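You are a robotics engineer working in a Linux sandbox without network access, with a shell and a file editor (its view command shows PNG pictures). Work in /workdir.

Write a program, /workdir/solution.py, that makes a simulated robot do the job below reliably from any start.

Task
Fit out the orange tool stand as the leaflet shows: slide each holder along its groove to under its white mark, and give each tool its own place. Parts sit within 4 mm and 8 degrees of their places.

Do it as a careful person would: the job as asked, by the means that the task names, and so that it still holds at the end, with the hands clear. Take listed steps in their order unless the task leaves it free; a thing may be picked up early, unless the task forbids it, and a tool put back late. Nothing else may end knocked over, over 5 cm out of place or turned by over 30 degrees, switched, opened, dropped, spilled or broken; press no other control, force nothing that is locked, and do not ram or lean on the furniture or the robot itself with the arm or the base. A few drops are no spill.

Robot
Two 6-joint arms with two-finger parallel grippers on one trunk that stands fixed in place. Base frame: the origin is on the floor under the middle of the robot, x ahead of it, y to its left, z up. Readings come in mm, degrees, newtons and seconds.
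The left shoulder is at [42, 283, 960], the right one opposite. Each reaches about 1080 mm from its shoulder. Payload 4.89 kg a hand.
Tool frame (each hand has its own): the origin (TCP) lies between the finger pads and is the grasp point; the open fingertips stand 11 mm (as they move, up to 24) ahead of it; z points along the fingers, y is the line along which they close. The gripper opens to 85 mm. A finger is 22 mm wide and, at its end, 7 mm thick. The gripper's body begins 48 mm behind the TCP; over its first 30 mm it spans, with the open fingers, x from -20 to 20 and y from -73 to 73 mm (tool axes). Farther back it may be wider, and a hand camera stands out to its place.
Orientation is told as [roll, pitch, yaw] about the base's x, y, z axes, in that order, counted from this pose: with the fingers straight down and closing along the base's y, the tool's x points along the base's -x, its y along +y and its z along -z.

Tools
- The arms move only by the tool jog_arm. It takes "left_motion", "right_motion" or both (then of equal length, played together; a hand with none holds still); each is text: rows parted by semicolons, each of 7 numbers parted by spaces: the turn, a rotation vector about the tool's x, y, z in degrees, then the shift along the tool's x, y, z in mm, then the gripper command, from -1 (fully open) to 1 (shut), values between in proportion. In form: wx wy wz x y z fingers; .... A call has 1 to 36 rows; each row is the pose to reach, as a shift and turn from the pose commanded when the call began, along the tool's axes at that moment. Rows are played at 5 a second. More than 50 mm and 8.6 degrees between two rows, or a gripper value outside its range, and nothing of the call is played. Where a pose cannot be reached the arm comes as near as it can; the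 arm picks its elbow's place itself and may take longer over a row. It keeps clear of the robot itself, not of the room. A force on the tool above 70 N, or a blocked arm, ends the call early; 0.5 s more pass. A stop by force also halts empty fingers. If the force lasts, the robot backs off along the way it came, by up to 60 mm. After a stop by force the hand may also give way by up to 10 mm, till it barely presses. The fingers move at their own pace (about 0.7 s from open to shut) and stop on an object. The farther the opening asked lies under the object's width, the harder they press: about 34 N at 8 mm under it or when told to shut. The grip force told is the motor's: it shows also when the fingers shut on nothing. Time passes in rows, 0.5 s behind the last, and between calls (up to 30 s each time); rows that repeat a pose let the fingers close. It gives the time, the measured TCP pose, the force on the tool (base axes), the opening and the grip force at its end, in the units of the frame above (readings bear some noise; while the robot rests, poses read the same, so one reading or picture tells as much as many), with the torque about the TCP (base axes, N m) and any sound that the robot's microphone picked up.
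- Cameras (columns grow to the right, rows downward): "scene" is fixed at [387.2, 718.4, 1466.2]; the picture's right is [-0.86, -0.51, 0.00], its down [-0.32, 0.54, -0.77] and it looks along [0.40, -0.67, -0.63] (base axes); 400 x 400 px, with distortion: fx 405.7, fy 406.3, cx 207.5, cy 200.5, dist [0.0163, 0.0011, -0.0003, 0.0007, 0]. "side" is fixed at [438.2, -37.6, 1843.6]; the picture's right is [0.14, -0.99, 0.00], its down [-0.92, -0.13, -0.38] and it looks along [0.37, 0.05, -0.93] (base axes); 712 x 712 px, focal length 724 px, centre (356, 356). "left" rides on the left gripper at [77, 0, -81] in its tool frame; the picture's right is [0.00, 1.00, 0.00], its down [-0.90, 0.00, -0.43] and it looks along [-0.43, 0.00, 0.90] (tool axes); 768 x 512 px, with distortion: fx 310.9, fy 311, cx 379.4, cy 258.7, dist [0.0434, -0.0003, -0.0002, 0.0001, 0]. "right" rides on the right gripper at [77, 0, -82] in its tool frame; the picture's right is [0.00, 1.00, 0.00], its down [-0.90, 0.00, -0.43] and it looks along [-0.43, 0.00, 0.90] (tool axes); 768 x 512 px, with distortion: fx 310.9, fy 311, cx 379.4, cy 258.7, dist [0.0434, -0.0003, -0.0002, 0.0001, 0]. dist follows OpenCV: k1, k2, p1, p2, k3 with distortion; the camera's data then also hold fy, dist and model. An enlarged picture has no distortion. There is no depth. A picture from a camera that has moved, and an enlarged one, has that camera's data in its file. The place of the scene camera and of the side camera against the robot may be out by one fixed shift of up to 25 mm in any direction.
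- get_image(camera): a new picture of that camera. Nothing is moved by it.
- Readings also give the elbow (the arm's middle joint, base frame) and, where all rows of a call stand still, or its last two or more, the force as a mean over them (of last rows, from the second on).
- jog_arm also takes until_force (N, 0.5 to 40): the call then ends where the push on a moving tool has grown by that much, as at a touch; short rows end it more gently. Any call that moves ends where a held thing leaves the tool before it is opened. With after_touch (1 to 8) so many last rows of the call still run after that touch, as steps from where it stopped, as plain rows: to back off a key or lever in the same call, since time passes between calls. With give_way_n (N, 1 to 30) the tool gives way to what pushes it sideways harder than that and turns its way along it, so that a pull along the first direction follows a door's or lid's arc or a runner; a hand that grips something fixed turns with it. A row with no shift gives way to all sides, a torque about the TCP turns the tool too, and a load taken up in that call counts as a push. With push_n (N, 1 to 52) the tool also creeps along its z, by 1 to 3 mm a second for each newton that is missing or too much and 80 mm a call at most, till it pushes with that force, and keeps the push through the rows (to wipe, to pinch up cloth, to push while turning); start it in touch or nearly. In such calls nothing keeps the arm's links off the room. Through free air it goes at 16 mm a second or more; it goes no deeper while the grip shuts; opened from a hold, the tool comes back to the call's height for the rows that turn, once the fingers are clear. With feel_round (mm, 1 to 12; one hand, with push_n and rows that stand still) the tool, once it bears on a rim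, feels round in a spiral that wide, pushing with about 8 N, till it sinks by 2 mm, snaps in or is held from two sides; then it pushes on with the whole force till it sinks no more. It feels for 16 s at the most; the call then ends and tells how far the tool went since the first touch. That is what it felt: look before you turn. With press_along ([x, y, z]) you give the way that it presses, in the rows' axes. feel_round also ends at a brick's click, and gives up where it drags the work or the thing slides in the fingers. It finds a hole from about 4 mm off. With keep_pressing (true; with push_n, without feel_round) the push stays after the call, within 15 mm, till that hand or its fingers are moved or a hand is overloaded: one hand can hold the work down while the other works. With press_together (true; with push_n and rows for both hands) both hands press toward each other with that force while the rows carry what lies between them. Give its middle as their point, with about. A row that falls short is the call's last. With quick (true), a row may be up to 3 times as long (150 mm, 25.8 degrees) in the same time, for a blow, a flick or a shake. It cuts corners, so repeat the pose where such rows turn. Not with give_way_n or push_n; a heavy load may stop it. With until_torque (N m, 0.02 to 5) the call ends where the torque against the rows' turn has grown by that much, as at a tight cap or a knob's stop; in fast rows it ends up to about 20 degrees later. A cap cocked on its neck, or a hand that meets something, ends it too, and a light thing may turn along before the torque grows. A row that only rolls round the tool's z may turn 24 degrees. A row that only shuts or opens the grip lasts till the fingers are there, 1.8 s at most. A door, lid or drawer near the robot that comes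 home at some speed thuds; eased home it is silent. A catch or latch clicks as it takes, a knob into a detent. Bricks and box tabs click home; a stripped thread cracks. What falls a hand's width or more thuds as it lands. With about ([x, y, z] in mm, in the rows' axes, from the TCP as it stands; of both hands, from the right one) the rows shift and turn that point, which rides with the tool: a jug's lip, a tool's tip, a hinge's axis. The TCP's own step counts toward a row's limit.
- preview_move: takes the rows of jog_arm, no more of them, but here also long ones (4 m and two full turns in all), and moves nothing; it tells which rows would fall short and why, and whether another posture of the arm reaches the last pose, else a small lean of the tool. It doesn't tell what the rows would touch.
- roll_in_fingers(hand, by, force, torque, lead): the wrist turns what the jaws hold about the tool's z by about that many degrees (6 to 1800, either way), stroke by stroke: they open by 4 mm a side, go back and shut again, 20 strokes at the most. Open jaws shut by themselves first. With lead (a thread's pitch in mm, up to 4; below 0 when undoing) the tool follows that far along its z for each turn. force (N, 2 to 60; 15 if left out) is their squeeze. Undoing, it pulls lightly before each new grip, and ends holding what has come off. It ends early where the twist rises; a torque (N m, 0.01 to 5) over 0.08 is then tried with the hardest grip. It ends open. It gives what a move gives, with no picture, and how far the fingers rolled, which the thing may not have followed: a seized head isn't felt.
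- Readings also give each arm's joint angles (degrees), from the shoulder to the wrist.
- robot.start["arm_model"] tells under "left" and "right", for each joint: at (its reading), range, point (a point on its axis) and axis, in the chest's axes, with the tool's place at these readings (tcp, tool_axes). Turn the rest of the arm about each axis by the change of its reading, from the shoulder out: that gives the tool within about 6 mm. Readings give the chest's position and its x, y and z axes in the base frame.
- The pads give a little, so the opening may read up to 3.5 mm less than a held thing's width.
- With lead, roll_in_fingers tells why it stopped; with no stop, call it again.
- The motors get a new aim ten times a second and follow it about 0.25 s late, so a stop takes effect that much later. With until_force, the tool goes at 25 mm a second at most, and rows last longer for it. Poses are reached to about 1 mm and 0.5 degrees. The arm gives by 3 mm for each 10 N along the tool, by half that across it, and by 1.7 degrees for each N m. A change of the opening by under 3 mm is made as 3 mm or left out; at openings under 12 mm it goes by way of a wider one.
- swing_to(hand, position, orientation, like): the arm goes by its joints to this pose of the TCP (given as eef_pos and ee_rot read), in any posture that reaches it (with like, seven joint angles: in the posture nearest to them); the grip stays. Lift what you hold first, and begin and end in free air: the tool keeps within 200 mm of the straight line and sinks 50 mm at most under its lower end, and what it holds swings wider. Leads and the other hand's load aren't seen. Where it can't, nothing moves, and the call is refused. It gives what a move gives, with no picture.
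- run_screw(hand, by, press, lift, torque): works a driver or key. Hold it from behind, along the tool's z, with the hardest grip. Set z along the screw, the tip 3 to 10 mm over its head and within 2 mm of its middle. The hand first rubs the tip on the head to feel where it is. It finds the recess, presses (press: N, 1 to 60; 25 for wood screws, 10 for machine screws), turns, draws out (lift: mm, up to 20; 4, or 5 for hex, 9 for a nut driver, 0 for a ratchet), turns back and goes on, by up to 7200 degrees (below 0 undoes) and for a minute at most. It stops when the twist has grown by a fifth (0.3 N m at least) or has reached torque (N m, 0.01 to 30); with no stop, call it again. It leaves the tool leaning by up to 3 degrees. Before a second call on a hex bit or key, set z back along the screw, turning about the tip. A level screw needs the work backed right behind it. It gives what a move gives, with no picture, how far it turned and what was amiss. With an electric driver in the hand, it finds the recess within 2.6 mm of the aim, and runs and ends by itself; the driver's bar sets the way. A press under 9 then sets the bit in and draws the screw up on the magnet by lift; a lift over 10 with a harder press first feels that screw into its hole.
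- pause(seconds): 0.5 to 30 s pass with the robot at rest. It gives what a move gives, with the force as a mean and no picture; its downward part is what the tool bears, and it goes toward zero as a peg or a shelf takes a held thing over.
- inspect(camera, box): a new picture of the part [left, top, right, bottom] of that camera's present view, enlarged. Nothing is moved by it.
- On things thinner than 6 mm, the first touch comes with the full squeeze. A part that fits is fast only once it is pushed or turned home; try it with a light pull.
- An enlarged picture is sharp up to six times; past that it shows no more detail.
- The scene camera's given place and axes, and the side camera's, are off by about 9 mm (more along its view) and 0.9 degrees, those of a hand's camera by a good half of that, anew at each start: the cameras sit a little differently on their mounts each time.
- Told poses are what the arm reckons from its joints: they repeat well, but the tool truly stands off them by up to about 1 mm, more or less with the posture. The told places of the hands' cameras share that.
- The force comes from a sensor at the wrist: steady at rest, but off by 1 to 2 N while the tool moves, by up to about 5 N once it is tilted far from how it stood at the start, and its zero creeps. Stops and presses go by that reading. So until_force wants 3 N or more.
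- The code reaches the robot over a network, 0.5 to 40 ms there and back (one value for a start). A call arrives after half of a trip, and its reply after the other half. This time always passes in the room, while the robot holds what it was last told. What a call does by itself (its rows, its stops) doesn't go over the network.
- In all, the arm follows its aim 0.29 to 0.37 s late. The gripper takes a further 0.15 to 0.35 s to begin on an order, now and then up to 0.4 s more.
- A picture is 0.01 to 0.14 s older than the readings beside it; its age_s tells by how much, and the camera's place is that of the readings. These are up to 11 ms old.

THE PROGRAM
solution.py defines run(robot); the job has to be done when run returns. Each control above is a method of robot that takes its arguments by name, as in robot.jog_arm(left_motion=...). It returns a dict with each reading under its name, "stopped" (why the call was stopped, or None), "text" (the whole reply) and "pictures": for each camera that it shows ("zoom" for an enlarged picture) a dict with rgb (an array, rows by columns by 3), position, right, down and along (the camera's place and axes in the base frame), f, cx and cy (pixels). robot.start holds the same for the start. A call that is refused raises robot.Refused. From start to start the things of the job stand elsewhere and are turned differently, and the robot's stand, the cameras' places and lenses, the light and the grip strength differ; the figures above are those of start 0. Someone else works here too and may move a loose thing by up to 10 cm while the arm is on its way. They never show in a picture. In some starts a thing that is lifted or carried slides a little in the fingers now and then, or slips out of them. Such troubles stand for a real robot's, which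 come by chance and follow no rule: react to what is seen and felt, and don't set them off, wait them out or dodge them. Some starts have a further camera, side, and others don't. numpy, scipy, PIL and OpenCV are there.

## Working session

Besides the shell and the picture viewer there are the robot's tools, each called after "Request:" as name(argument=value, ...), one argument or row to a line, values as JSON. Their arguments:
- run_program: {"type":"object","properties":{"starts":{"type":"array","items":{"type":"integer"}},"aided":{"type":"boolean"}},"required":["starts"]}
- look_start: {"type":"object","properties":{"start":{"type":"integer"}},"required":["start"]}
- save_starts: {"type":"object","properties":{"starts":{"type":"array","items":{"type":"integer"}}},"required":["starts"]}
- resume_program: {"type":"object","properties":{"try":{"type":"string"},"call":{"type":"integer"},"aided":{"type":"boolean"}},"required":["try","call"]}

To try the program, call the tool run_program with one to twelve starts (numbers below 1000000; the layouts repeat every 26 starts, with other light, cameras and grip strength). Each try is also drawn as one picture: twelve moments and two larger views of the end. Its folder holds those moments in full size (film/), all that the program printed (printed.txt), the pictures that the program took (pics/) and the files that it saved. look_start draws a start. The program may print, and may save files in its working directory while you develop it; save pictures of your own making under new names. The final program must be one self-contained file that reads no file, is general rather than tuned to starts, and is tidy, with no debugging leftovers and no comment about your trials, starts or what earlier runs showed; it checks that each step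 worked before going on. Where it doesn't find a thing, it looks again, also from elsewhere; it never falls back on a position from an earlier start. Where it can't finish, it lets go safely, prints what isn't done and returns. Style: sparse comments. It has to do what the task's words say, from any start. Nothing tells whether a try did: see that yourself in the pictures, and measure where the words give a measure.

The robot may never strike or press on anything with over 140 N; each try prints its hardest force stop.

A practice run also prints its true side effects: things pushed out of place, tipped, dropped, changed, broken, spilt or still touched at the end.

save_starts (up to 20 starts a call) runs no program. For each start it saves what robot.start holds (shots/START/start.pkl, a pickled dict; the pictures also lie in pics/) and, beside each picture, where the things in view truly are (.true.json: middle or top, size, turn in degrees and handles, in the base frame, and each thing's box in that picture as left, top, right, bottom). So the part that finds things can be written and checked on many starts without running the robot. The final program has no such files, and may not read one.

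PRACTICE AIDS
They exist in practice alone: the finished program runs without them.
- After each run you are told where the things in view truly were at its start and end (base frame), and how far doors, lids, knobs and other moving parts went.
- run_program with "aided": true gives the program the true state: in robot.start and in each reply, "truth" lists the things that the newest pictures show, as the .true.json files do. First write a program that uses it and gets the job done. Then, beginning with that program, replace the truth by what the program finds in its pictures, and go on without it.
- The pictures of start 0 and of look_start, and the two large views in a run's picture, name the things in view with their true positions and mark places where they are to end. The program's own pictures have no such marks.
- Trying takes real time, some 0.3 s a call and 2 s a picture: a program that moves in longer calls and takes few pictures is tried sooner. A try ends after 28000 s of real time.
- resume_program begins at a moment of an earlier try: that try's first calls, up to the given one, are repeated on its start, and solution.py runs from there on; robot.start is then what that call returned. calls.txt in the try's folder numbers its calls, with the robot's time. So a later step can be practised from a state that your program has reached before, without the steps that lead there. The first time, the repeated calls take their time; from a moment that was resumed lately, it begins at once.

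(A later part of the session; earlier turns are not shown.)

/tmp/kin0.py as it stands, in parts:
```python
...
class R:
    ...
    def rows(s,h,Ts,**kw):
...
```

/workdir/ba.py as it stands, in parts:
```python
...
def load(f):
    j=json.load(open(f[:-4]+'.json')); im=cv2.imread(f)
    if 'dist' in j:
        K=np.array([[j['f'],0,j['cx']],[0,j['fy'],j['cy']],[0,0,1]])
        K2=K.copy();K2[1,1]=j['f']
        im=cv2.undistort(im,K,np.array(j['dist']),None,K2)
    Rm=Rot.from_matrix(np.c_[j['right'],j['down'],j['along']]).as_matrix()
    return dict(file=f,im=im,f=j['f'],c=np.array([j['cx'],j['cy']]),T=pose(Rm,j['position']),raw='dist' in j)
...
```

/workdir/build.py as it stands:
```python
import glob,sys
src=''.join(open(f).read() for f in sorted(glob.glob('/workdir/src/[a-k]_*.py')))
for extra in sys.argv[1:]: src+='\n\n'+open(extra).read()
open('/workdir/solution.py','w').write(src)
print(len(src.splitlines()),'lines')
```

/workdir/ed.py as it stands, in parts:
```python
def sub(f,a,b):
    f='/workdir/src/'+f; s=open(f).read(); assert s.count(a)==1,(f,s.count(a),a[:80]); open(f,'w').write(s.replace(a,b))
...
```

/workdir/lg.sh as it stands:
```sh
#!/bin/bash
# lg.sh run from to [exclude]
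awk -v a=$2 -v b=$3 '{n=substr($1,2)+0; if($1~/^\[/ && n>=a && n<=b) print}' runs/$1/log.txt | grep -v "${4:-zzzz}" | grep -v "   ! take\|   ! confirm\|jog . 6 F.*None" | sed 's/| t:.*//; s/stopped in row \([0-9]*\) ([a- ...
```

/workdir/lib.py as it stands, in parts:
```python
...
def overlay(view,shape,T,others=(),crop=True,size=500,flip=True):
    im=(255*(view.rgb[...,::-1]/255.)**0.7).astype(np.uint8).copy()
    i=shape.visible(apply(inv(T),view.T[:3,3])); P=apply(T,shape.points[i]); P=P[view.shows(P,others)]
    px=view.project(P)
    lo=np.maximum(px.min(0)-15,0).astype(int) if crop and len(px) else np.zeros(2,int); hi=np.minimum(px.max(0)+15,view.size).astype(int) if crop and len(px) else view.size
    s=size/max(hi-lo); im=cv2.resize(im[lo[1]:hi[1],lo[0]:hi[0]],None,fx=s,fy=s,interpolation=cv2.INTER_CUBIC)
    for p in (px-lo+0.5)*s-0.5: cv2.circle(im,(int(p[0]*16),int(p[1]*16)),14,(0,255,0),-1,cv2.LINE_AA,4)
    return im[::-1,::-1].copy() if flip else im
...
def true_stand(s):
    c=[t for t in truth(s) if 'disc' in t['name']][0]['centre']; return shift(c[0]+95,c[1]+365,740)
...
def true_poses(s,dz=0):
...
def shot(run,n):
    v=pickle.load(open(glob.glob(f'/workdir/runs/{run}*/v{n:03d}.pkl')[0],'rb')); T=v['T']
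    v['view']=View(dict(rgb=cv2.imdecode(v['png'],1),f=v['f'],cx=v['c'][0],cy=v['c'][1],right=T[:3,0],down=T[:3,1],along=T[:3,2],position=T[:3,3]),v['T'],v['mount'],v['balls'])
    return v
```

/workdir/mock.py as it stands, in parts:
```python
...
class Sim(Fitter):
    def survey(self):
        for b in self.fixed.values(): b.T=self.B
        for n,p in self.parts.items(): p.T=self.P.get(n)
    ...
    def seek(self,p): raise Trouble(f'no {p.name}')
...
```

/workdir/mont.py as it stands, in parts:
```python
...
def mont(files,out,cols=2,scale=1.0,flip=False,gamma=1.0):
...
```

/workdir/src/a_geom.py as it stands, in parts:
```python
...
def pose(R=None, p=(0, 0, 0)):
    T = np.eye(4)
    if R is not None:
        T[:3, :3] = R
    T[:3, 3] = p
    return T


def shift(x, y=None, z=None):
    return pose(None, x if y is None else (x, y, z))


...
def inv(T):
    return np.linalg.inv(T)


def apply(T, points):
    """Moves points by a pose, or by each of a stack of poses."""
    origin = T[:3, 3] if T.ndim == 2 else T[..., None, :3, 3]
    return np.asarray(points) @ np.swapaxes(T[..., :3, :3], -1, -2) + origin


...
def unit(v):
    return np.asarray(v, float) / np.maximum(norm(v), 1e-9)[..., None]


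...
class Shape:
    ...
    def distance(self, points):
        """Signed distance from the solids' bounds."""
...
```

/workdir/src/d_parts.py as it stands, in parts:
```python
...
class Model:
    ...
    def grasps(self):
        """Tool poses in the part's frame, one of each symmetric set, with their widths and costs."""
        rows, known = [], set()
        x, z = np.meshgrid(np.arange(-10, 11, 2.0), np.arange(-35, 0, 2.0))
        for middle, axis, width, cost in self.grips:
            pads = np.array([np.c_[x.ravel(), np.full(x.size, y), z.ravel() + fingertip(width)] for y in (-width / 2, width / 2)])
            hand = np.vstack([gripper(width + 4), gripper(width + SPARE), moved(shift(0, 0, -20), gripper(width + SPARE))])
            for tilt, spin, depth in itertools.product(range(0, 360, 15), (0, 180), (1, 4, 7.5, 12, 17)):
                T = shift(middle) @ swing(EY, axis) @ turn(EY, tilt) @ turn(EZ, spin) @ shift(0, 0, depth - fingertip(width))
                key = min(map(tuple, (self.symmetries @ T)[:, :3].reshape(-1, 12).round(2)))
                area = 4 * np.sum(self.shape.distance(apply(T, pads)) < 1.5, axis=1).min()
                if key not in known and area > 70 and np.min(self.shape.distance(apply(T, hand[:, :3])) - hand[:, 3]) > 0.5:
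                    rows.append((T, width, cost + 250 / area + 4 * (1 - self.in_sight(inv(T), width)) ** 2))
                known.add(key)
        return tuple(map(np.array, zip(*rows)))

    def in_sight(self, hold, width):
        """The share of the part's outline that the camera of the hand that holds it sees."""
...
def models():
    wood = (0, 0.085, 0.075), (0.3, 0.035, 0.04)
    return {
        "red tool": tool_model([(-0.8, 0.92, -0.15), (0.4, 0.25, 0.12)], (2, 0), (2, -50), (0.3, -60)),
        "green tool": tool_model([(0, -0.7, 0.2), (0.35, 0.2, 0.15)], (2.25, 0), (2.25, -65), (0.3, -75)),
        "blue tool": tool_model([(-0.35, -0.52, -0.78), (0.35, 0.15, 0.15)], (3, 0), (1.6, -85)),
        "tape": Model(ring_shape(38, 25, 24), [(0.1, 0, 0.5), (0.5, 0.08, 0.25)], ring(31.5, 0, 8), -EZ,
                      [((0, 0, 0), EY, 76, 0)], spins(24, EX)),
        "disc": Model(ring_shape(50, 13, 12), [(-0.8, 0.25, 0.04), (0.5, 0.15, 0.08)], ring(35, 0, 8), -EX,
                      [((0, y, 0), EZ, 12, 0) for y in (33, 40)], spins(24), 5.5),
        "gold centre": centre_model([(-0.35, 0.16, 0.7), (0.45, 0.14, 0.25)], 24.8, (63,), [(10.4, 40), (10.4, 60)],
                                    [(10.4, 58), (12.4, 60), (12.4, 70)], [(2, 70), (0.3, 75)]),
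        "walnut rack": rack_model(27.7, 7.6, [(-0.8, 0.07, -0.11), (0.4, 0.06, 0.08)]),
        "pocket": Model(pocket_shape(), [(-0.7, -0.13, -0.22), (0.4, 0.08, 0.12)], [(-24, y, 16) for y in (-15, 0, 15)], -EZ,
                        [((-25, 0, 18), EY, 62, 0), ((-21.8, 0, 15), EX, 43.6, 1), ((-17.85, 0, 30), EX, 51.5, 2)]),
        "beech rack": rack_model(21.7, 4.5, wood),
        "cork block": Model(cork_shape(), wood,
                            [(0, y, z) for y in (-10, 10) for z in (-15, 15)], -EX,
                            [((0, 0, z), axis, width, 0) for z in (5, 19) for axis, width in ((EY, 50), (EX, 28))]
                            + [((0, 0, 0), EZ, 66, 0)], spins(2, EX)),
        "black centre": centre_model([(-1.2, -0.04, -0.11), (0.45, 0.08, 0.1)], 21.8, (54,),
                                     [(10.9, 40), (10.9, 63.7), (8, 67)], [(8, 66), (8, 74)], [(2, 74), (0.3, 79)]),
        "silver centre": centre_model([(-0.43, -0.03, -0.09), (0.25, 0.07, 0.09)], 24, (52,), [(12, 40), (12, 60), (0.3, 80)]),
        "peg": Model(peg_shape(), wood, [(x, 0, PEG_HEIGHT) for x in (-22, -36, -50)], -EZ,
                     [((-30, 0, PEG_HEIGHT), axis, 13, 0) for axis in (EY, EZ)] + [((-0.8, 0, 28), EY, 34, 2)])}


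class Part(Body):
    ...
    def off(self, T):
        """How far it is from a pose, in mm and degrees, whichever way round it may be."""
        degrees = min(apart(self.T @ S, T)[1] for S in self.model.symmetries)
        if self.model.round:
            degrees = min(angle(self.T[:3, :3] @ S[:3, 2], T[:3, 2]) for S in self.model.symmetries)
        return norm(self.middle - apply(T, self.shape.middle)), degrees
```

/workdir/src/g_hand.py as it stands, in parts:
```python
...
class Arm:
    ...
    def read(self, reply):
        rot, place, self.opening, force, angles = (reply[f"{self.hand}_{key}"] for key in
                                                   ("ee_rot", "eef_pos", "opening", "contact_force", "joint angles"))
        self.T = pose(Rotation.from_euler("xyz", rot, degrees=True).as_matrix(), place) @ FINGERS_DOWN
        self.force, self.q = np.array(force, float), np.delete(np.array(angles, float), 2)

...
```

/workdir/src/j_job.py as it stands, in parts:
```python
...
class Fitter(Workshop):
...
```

```bash
cd /workdir && ls runs/016_start4/pics | head -30; cat mont.py | head -20
```

```text
429_right.json
429_right.png
431_right.json
431_right.png
434_right.json
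434_right.png
438_right.json
438_right.png
442_right.json
442_right.png
446_right.json
446_right.png
import sys,cv2,numpy as np,os
def mont(files,out,cols=2,scale=1.0,flip=False,gamma=1.0):
    ims=[]
    for f in files:
        im=cv2.imread(f) if isinstance(f,str) else f
        if flip: im=im[::-1,::-1].copy()
        if gamma!=1: im=(255*(im/255.)**gamma).astype(np.uint8)
        if scale!=1: im=cv2.resize(im,None,fx=scale,fy=scale,interpolation=cv2.INTER_AREA)
        if isinstance(f,str): cv2.putText(im,os.path.basename(f),(5,15),0,0.5,(255,255,0),1)
        ims.append(im)
    h=max(i.shape[0] for i in ims);w=max(i.shape[1] for i in ims)
    rows=(len(ims)+cols-1)//cols
    M=np.zeros((rows*h,cols*w,3),np.uint8)
    for k,im in enumerate(ims): M[k//cols*h:k//cols*h+im.shape[0],k%cols*w:k%cols*w+im.shape[1]]=im
    cv2.imwrite(out,M)
if __name__=='__main__':
    import argparse,glob
    a=argparse.ArgumentParser();a.add_argument('run');a.add_argument('n',nargs='+');a.add_argument('-c',type=int,default=2);a.add_argument('-s',type=float,default=1);a.add_argument('-f',action='store_true');a.add_argument('-g',type=float,default=1);a.add_argument('-o',default='/tmp/m.png')
    a=a.parse_args()
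    mont([glob.glob(f'/workdir/runs/{a.run}*/pics/{int(n):03d}_*.png')[0] for n in a.n],a.o,a.c,a.s,a.f,a.g)
```

```bash
cd /workdir && python3 mont.py 016_start4 429 431 434 438 442 446 -c 3 -s 0.6 -f -g 0.7
```

```text
(no output)
```

View /tmp/m.png

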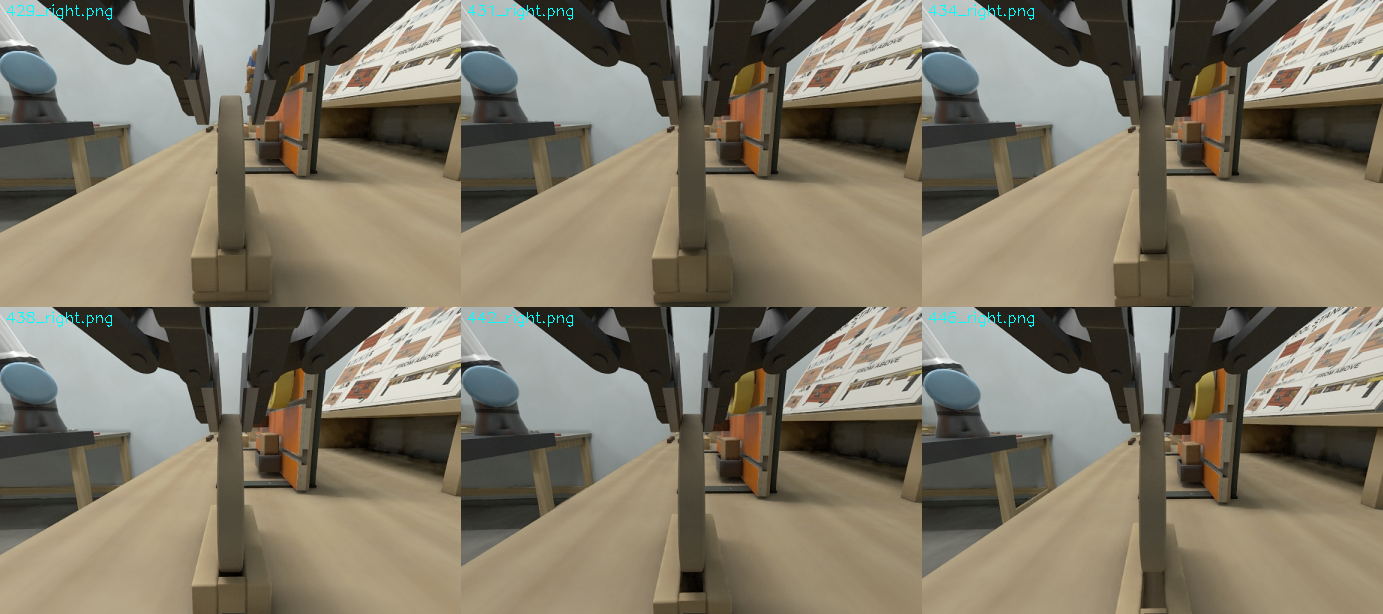

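```bash
cd /workdir && python3 - <<'E'
from ed import *
sub('d_parts.py',"""                area = 4 * np.sum(self.shape.distance(apply(T, pads)) < 1.5, axis=1).min()
                if key not in known and area > 70 and np.min(self.shape.distance(apply(T, hand[:, :3])) - hand[:, 3]) > 0.5:
                    rows.append((T, width, cost + 250 / area + 4 * (1 - self.in_sight(inv(T), width)) ** 2))
""","""                touch = min(self.shape.distance(apply(T, pads)) < 1.5, key=sum)
                if key not in known and sum(touch) > 17 and np.min(self.shape.distance(apply(T, hand[:, :3])) - hand[:, 3]) > 0.5:
                    weak = 60 / sum(touch) + (5 / z.ravel()[touch].mean()) ** 4
                    rows.append((T, width, cost + weak + 4 * (1 - self.in_sight(inv(T), width)) ** 2))
""")
sub('d_parts.py',"for y in (33, 40)]","for y in (28, 33)]")
sub('d_parts.py',"""        if self.model.round:
            degrees""","""        if len(self.model.symmetries) >= 6:
            degrees""")
E
cat ed.py; cat > t16.py <<'E'
exec(open('/workdir/lib.py').read())
for s in (1,5,7,9):
    try: B=true_stand(s)
    except Exception as e: print(s,e); continue
    print(s,B[:3,3])
    for n,T in true_poses(s): print('   ',n,apply(inv(B)@T,SHAPES[n].middle))
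E
python3 t16.py
```

```text
def sub(f,a,b):
    f='/workdir/src/'+f; s=open(f).read(); assert s.count(a)==1,(f,s.count(a),a[:80]); open(f,'w').write(s.replace(a,b))
def between(f,a,b,new):
    f='/workdir/src/'+f; s=open(f).read(); assert s.count(a)==1,(f,s.count(a),a); i=s.index(a); j=s.index(b,i+1) if b else len(s); open(f,'w').write(s[:i]+new+s[j:])
1 [978.   0. 740.]
    beech rack [-103.  336.   26.]
    walnut rack [-188.  277.   26.]
    peg [-212.  -31.   23.]
    peg [-108.  -57.   23.]
    pocket [-224. -200.   26.]
    red tool [-67.  42.  11.]
    green tool [-158.  148.   11.]
    blue tool [-154.   94.   11.]
    silver centre [92. 55. 40.]
    black centre [-86. 440.  39.]
    gold centre [-53. 200.  42.]
    disc [ -95. -365.   55.]
    tape [-211. -357.   12.]
    cork block [  -1. -313.   14.]
5 [928. 100. 740.]
    beech rack [-144.  311.   26.]
    walnut rack [ 59. 363.  26.]
    peg [ -89. -138.   23.]
    peg [-189. -172.   23.]
    pocket [  12. -285.   26.]
    red tool [-190.   43.   11.]
    green tool [-110.  174.   11.]
    blue tool [-168.  100.   11.]
    black centre [-66. 500.  39.]
    gold centre [-39.  72.  37.]
    disc [ -95. -365.   55.]
    tape [ -22. -385.   12.]
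    cork block [-174. -263.   14.]
    beech rack [-144.  310.   26.]
    green tool [-110.  173.   11.]
    cork block [-174. -264.   14.]
7 [878.  50. 740.]
    beech rack [-186.  242.   26.]
    walnut rack [-161.  389.   26.]
    peg [-199.  -32.   23.]
    peg [-192. -166.   23.]
    pocket [ -83. -101.   26.]
    red tool [-186.   23.   11.]
    green tool [-134.  145.   11.]
    blue tool [-151.   90.   11.]
    silver centre [-238.  383.   40.]
    black centre [-42.  11.  39.]
    gold centre [-82. 503.  37.]
    disc [ -95. -365.   55.]
    tape [-189. -292.   12.]
    cork block [  22. -292.   14.]
9 [878.   0. 740.]
    beech rack [-122.  267.   26.]
    walnut rack [-188.  393.   26.]
    peg [-79. -20.  23.]
    peg [-115. -128.   23.]
    pocket [-225. -225.   26.]
    red tool [-165.   51.   11.]
    green tool [-175.  154.   11.]
    blue tool [-176.   99.   11.]
    silver centre [76. 86. 40.]
    black centre [-189.  267.   39.]
    gold centre [ 75. 407.  37.]
    disc [ -95. -365.   55.]
    tape [-213. -360.   12.]
    cork block [ -28. -296.   14.]
```

```bash
cd /workdir && ls runs | tr '\n' ' '; cat tr.py; python3 - <<'E'
import pickle
s=pickle.load(open('/workdir/shots/1/start.pkl','rb'))
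m=s['arm_model']['left']
for k,v in m.items():
    if isinstance(v,list) and isinstance(v[0],dict):
        for j in v: print(j)
    else: print(k,v)
E
cat > dev_x.py <<'E'
def _fit_out(self):
    self.survey()
    p = self.parts['silver centre']
    if p.T is None: self.seek(p)
    print(p.middle)
Fitter.fit_out = _fit_out
E
python3 build.py dev_log.py dev_x.py
```

```text
002_start0 004_start0 005_start0 006_start0 006_start26 007_start0 008_start0 008_start1 008_start5 009_start5 010_start0 010_start1 010_start10 010_start11 010_start12 010_start2 010_start3 010_start4 010_start5 010_start6 010_start8 010_start9 012_start0 013_start0 014_start0 014_start2 014_start3 014_start4 014_start6 014_start8 015_start0 015_start2 015_start3 015_start4 016_start4 import json,glob,pickle,sys
def truth(s):
    d={}
    for f in glob.glob(f'/workdir/shots/{s}/pics/*.true.json'):
        for t in json.load(open(f))['things']:
            d[(t['name'],tuple(t['centre']))]=t
    return list(d.values())
if __name__=='__main__':
  for s in map(int,sys.argv[1:]):
    st=pickle.load(open(f'shots/{s}/start.pkl','rb'))
    print('---',s,st['left_eef_pos'],st['right_eef_pos'],st['left_ee_rot'],st['right_ee_rot'],st['chest position'],list(st['pictures']), st['pictures']['left']['f'],st['pictures']['left']['rgb'].shape,st['pictures']['scene']['rgb'].shape, st['pictures']['scene']['position'])
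    print('; '.join(f"{t['name'].replace('slatwall ','').replace('small ','')} {[int(c) for c in t['centre']]} {t['yaw']:.0f}" for t in sorted(truth(s),key=lambda t:t['name'])))
at [6.12, -3.59, 0.0, 91.52, 87.98, 90.05, 6.05]
range [[-170.0, 170.0], [-95.0, 112.0], [0.0, 0.0], [2.0, 164.0], [-66.0, 273.0], [-170.0, 170.0], [-175.0, 175.0]]
point [[60.0, 420.0, 0.0], [45.3, 282.8, 0.0], [45.3, 282.8, 0.0], [32.8, 415.9, 424.2], [422.3, 374.1, 438.3], [408.8, 247.8, 438.3], [508.3, 237.3, 338.4]]
axis [[0.0, 0.0, -1.0], [0.1066, 0.9943, 0.0], [0.0, 0.0, 0.0], [0.1066, 0.9943, 0.0], [-0.1066, -0.9943, 0.0], [0.9943, -0.1066, 0.0008], [-0.0009, -0.0007, 1.0]]
slides [False, False, False, False, False, False, False]
tcp [508.4, 237.4, 196.3]
tool_axes [[-1.0, 0.0012, -0.0009], [0.0012, 1.0, 0.0007], [0.0009, 0.0007, -1.0]]
1991 lines
```

Request:
run_program(
  starts=[1,5,9],
)

```text
start 1: the program ran to its end; ended at 52 s after 28 calls; force stops 0; side effects: none; picture: runs/017_start1/film.png
truly, at the start (base frame, mm): beech tool rack middle [875.0, 336.0, 766.0], turned -75.0 degrees; walnut centre rack middle [790.0, 277.0, 766.0], turned -89.0 degrees; slatwall peg middle [766.0, -31.0, 763.0], turned -71.0 degrees; slatwall peg middle [870.0, -57.0, 763.0], turned -96.0 degrees; black slatwall pocket middle [754.0, -200.0, 766.0], turned -117.0 degrees; red bradawl middle [911.0, 42.0, 751.0], turned -92.0 degrees; green scriber middle [820.0, 148.0, 751.0], turned -88.0 degrees; blue file middle [824.0, 94.0, 751.0], turned -90.0 degrees; silver cone centre middle [1070.0, 55.0, 780.0], turned 82.0 degrees; black cup centre middle [892.0, 440.0, 779.0], turned -153.0 degrees; gold ring centre middle [925.0, 200.0, 782.0], turned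 -38.0 degrees; small sanding disc middle [883.0, -365.0, 795.0], turned -90.0 degrees; yellow tape roll middle [767.0, -357.0, 752.0], turned 137.0 degrees; small cork block middle [977.0, -313.0, 754.0], turned -6.0 degrees
truly, at the end (base frame, mm): beech tool rack middle [875.0, 336.0, 766.0], turned -75.0 degrees; walnut centre rack middle [790.0, 277.0, 766.0], turned -89.0 degrees; slatwall peg middle [766.0, -31.0, 763.0], turned -71.0 degrees; slatwall peg middle [870.0, -57.0, 763.0], turned -96.0 degrees; black slatwall pocket middle [754.0, -200.0, 766.0], turned -117.0 degrees; red bradawl middle [911.0, 42.0, 751.0], turned -92.0 degrees; green scriber middle [820.0, 148.0, 751.0], turned -88.0 degrees; blue file middle [824.0, 94.0, 751.0], turned -90.0 degrees; silver cone centre middle [1070.0, 55.0, 780.0], turned 82.0 degrees; black cup centre middle [892.0, 440.0, 779.0], turned -153.0 degrees; gold ring centre middle [925.0, 200.0, 782.0], turned -38.0 degrees; small sanding disc middle [883.0, -365.0, 795.0], turned -90.0 degrees; yellow tape roll middle [767.0, -357.0, 752.0], turned 137.0 degrees; small cork block middle [977.0, -313.0, 754.0], turned -6.0 degrees
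[1070.63   54.76  779.26]

start 5: the program ran to its end; ended at 148 s after 54 calls; force stops 0; side effects: none; picture: runs/017_start5/film.png
truly, at the start (base frame, mm): beech tool rack middle [784.0, 411.0, 766.0], turned -83.0 degrees; walnut centre rack middle [987.0, 463.0, 766.0], turned 71.0 degrees; slatwall peg middle [839.0, -38.0, 763.0], turned -72.0 degrees; slatwall peg middle [739.0, -72.0, 763.0], turned -112.0 degrees; black slatwall pocket middle [940.0, -185.0, 766.0], turned 164.0 degrees; red bradawl middle [738.0, 143.0, 751.0], turned -85.0 degrees; green scriber middle [818.0, 274.0, 751.0], turned -72.0 degrees; blue file middle [760.0, 200.0, 751.0], turned -87.0 degrees; black cup centre middle [862.0, 600.0, 779.0], turned -64.0 degrees; gold ring centre middle [889.0, 172.0, 777.0], turned 68.0 degrees; small sanding disc middle [833.0, -265.0, 795.0], turned -90.0 degrees; yellow tape roll middle [906.0, -285.0, 752.0], turned 95.0 degrees; small cork block middle [754.0, -163.0, 754.0], turned -6.0 degrees
truly, at the end (base frame, mm): beech tool rack middle [784.0, 411.0, 766.0], turned -83.0 degrees; walnut centre rack middle [987.0, 463.0, 766.0], turned 71.0 degrees; slatwall peg middle [839.0, -38.0, 763.0], turned -72.0 degrees; slatwall peg middle [739.0, -72.0, 763.0], turned -112.0 degrees; black slatwall pocket middle [940.0, -185.0, 766.0], turned 164.0 degrees; red bradawl middle [738.0, 143.0, 751.0], turned -85.0 degrees; green scriber middle [818.0, 274.0, 751.0], turned -72.0 degrees; blue file middle [760.0, 200.0, 751.0], turned -87.0 degrees; black cup centre middle [862.0, 600.0, 779.0], turned -64.0 degrees; gold ring centre middle [889.0, 172.0, 777.0], turned 68.0 degrees; small sanding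 disc middle [833.0, -265.0, 795.0], turned -90.0 degrees; yellow tape roll middle [906.0, -285.0, 752.0], turned 95.0 degrees; small cork block middle [754.0, -163.0, 754.0], turned -6.0 degrees
[814.79 419.98 751.28]

start 9: the program ran to its end; ended at 47 s after 27 calls; force stops 0; side effects: none; picture: runs/017_start9/film.png
truly, at the start (base frame, mm): beech tool rack middle [756.0, 267.0, 766.0], turned 78.0 degrees; walnut centre rack middle [690.0, 393.0, 766.0], turned 166.0 degrees; slatwall peg middle [799.0, -20.0, 763.0], turned -109.0 degrees; slatwall peg middle [763.0, -128.0, 763.0], turned -113.0 degrees; black slatwall pocket middle [653.0, -225.0, 766.0], turned 163.0 degrees; red bradawl middle [713.0, 51.0, 751.0], turned -90.0 degrees; green scriber middle [703.0, 154.0, 751.0], turned -84.0 degrees; blue file middle [702.0, 99.0, 751.0], turned -91.0 degrees; silver cone centre middle [954.0, 86.0, 780.0], turned -6.0 degrees; black cup centre middle [689.0, 267.0, 779.0], turned -77.0 degrees; gold ring centre middle [953.0, 407.0, 777.0], turned 65.0 degrees; small sanding disc middle [783.0, -365.0, 795.0], turned -90.0 degrees; yellow tape roll middle [665.0, -360.0, 752.0], turned -43.0 degrees; small cork block middle [850.0, -296.0, 754.0], turned 28.0 degrees
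truly, at the end (base frame, mm): beech tool rack middle [756.0, 267.0, 766.0], turned 78.0 degrees; walnut centre rack middle [690.0, 393.0, 766.0], turned 166.0 degrees; slatwall peg middle [799.0, -20.0, 763.0], turned -109.0 degrees; slatwall peg middle [763.0, -128.0, 763.0], turned -113.0 degrees; black slatwall pocket middle [653.0, -225.0, 766.0], turned 163.0 degrees; red bradawl middle [713.0, 51.0, 751.0], turned -90.0 degrees; green scriber middle [703.0, 154.0, 751.0], turned -84.0 degrees; blue file middle [702.0, 99.0, 751.0], turned -91.0 degrees; silver cone centre middle [954.0, 86.0, 780.0], turned -6.0 degrees; black cup centre middle [689.0, 267.0, 779.0], turned -77.0 degrees; gold ring centre middle [953.0, 407.0, 777.0], turned 65.0 degrees; small sanding disc middle [783.0, -365.0, 795.0], turned -90.0 degrees; yellow tape roll middle [665.0, -360.0, 752.0], turned -43.0 degrees; small cork block middle [850.0, -296.0, 754.0], turned 28.0 degrees; leaflet middle [1187.0, 0.0, 1003.0], turned -90.0 degrees
[953.49  86.66 779.69]
```

```bash
cd /workdir && ./lg.sh 017_start5 0 100 | grep -v "look" | tail -32; python3 - <<'E'
exec(open('/workdir/lib.py').read())
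ims=[]
n=len(glob.glob('runs/017_start5/v*.pkl'))
for k in range(1,n+1):
    v=shot('017_start5',k); im=(255*(v['view'].rgb[...,::-1]/255.)**0.7).astype(np.uint8)[::-1,::-1].copy()
    im=cv2.resize(im,(384,256),interpolation=cv2.INTER_AREA); cv2.putText(im,f"{k} {v['view'].T[:3,3].astype(int)}",(3,14),0,0.45,(255,255,0),1); ims.append(im)
mont(ims,'/tmp/m.png',5); print(n)
E
```

```text
[28 find red tool 0.62
[28 find green tool 0.60
[28 find blue tool 0.66
[28 find tape 0.70
[28 find disc 0.58
[28 find gold centre 0.46
[28 find walnut rack 0.63
[28 find pocket 0.47
[28 find beech rack 0.70
[28 find cork block 0.74
[28 find black centre 0.62
[28 find silver centre 0.19
[28 find inner peg 0.67
[28 find inner peg 0.61
[34 find silver centre 0.19
[40 find silver centre 0.19
[44 find silver centre 0.19
[50 survey [0. -0. 0.06 928.6 99.9 739.54] [-0. 0.16 -0.21 2.3 6.37 7.91] [-0.22 -0.18 0.13 -2.64 -0.87 -1.32] 
[50 seek silver centre
[54 find silver centre 0.47
[54 found silver centre [814.79 419.98 751.28] [-42.95 -97.03 -92.05 -110.07 280.35 12.17]
[54 end
22
```

View /tmp/m.png

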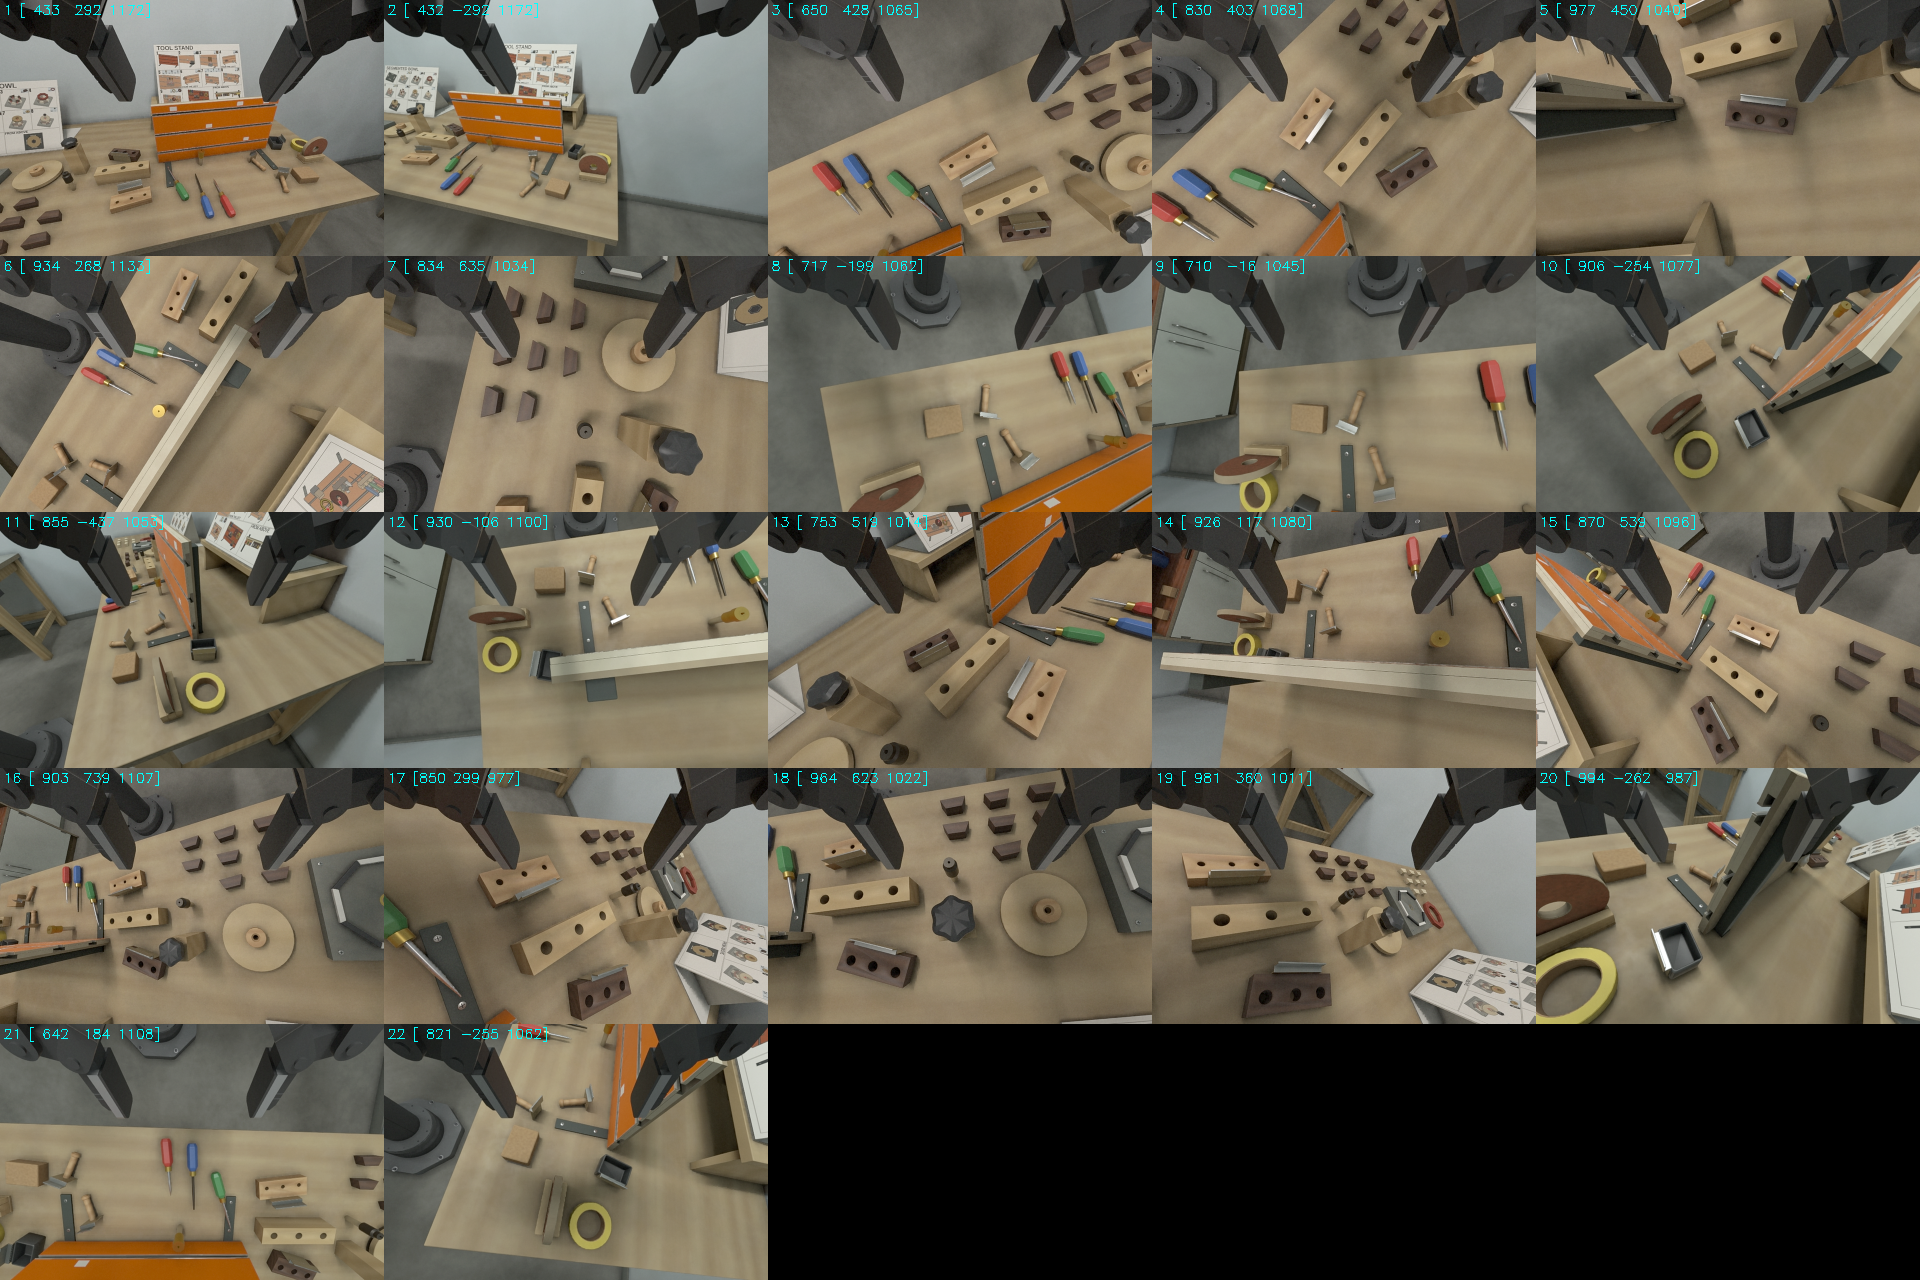

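```bash
cd /workdir && python3 - <<'E'
exec(open('/workdir/lib.py').read())
ims=[]
for k in (20,14,6,11):
    v=shot('017_start5',k); im=(255*(v['view'].rgb[...,::-1]/255.)**0.6).astype(np.uint8)[::-1,::-1].copy(); ims.append(im)
mont(ims,'/tmp/m.png',2)
E
```

```text
(no output)
```

View /tmp/m.png

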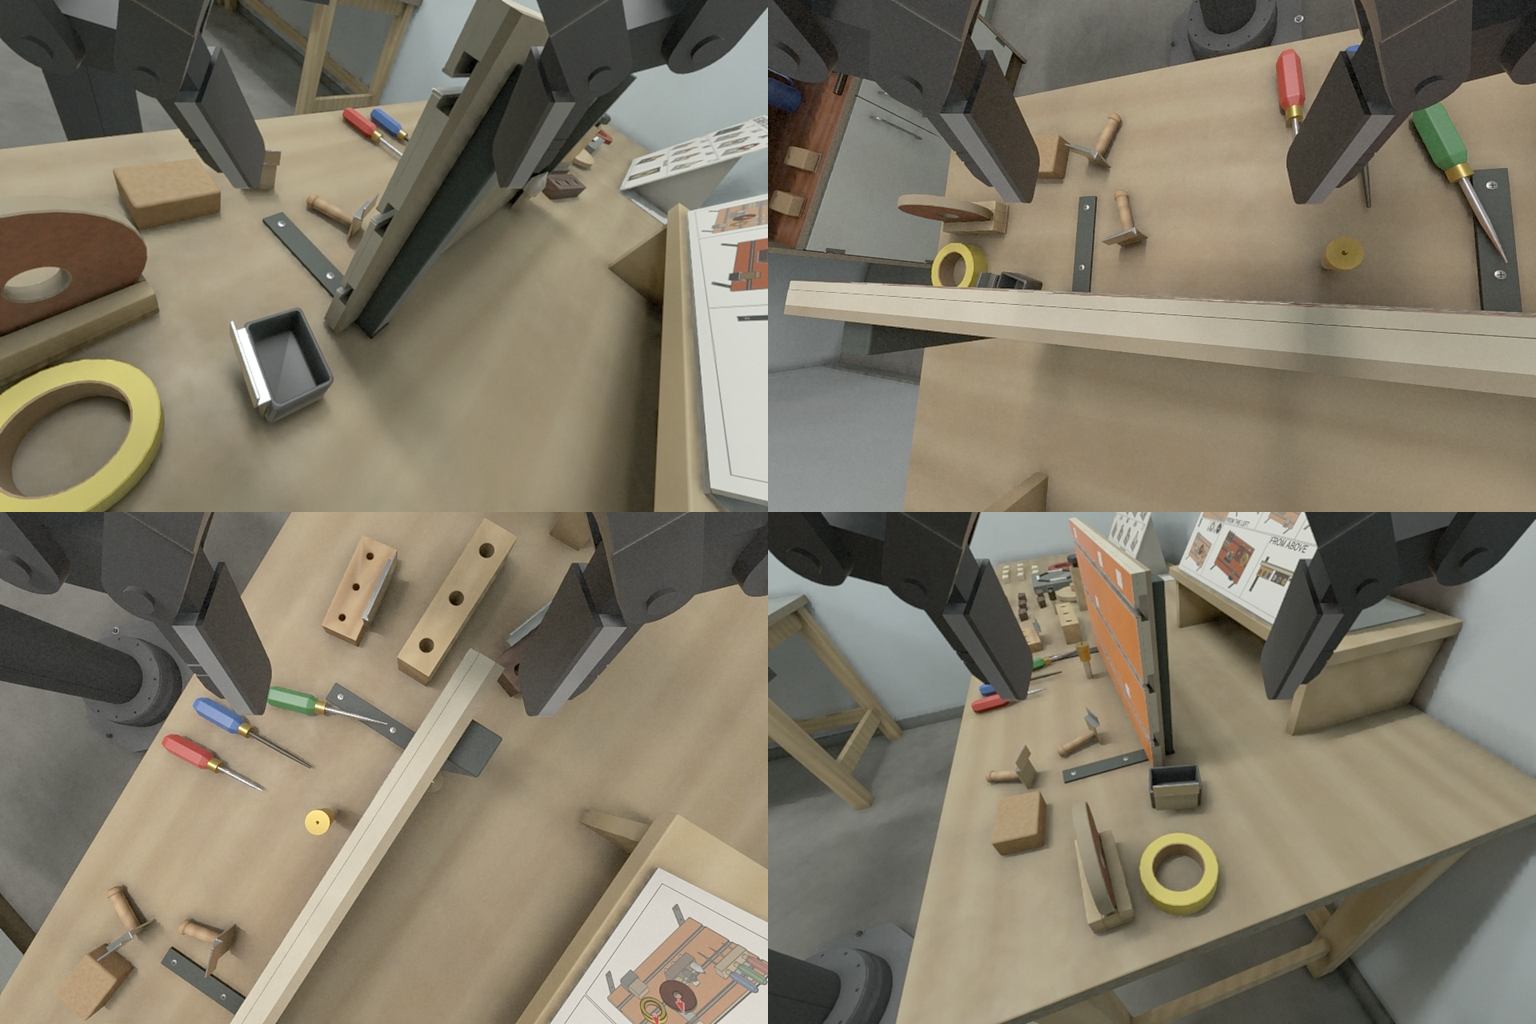

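```bash
cd /workdir && python3 - <<'E'
exec(open('/workdir/lib.py').read())
B=shift(928,100,740)
def ray(k,px):
    v=shot('017_start5',k)['view']; p=v.size-1-np.array(px); d=v.T[:3,:3]@np.r_[(p-v.centre)/v.f,1]; return v.T[:3,3],unit(d)
o,d=ray(6,(433,270)); print(o+d*(800-o[2])/d[2]-B[:3,3])
o,d=ray(20,(535,185)); print(o+d*(790-o[2])/d[2]-B[:3,3])
ims=[]
T=B@pose(Rotation.from_rotvec([-42.95,-97.03,-92.05],degrees=True).as_matrix(),[-110.07,280.35,12.17])
for k in (21,22,4,17):
    v=shot('017_start5',k); 
    try: ims.append(overlay(v['view'],SHAPES['silver centre'],T,size=350))
    except Exception as e: print(e)
for k in (6,20):
    v=shot('017_start5',k); ims.append(overlay(v['view'],SHAPES['silver centre'],B@shift(33,160,0),size=350))
mont(ims,'/tmp/m.png',3)
E
```

```text
[ 42.17 165.96  60.  ]
[ 34.06 182.07  50.  ]
```

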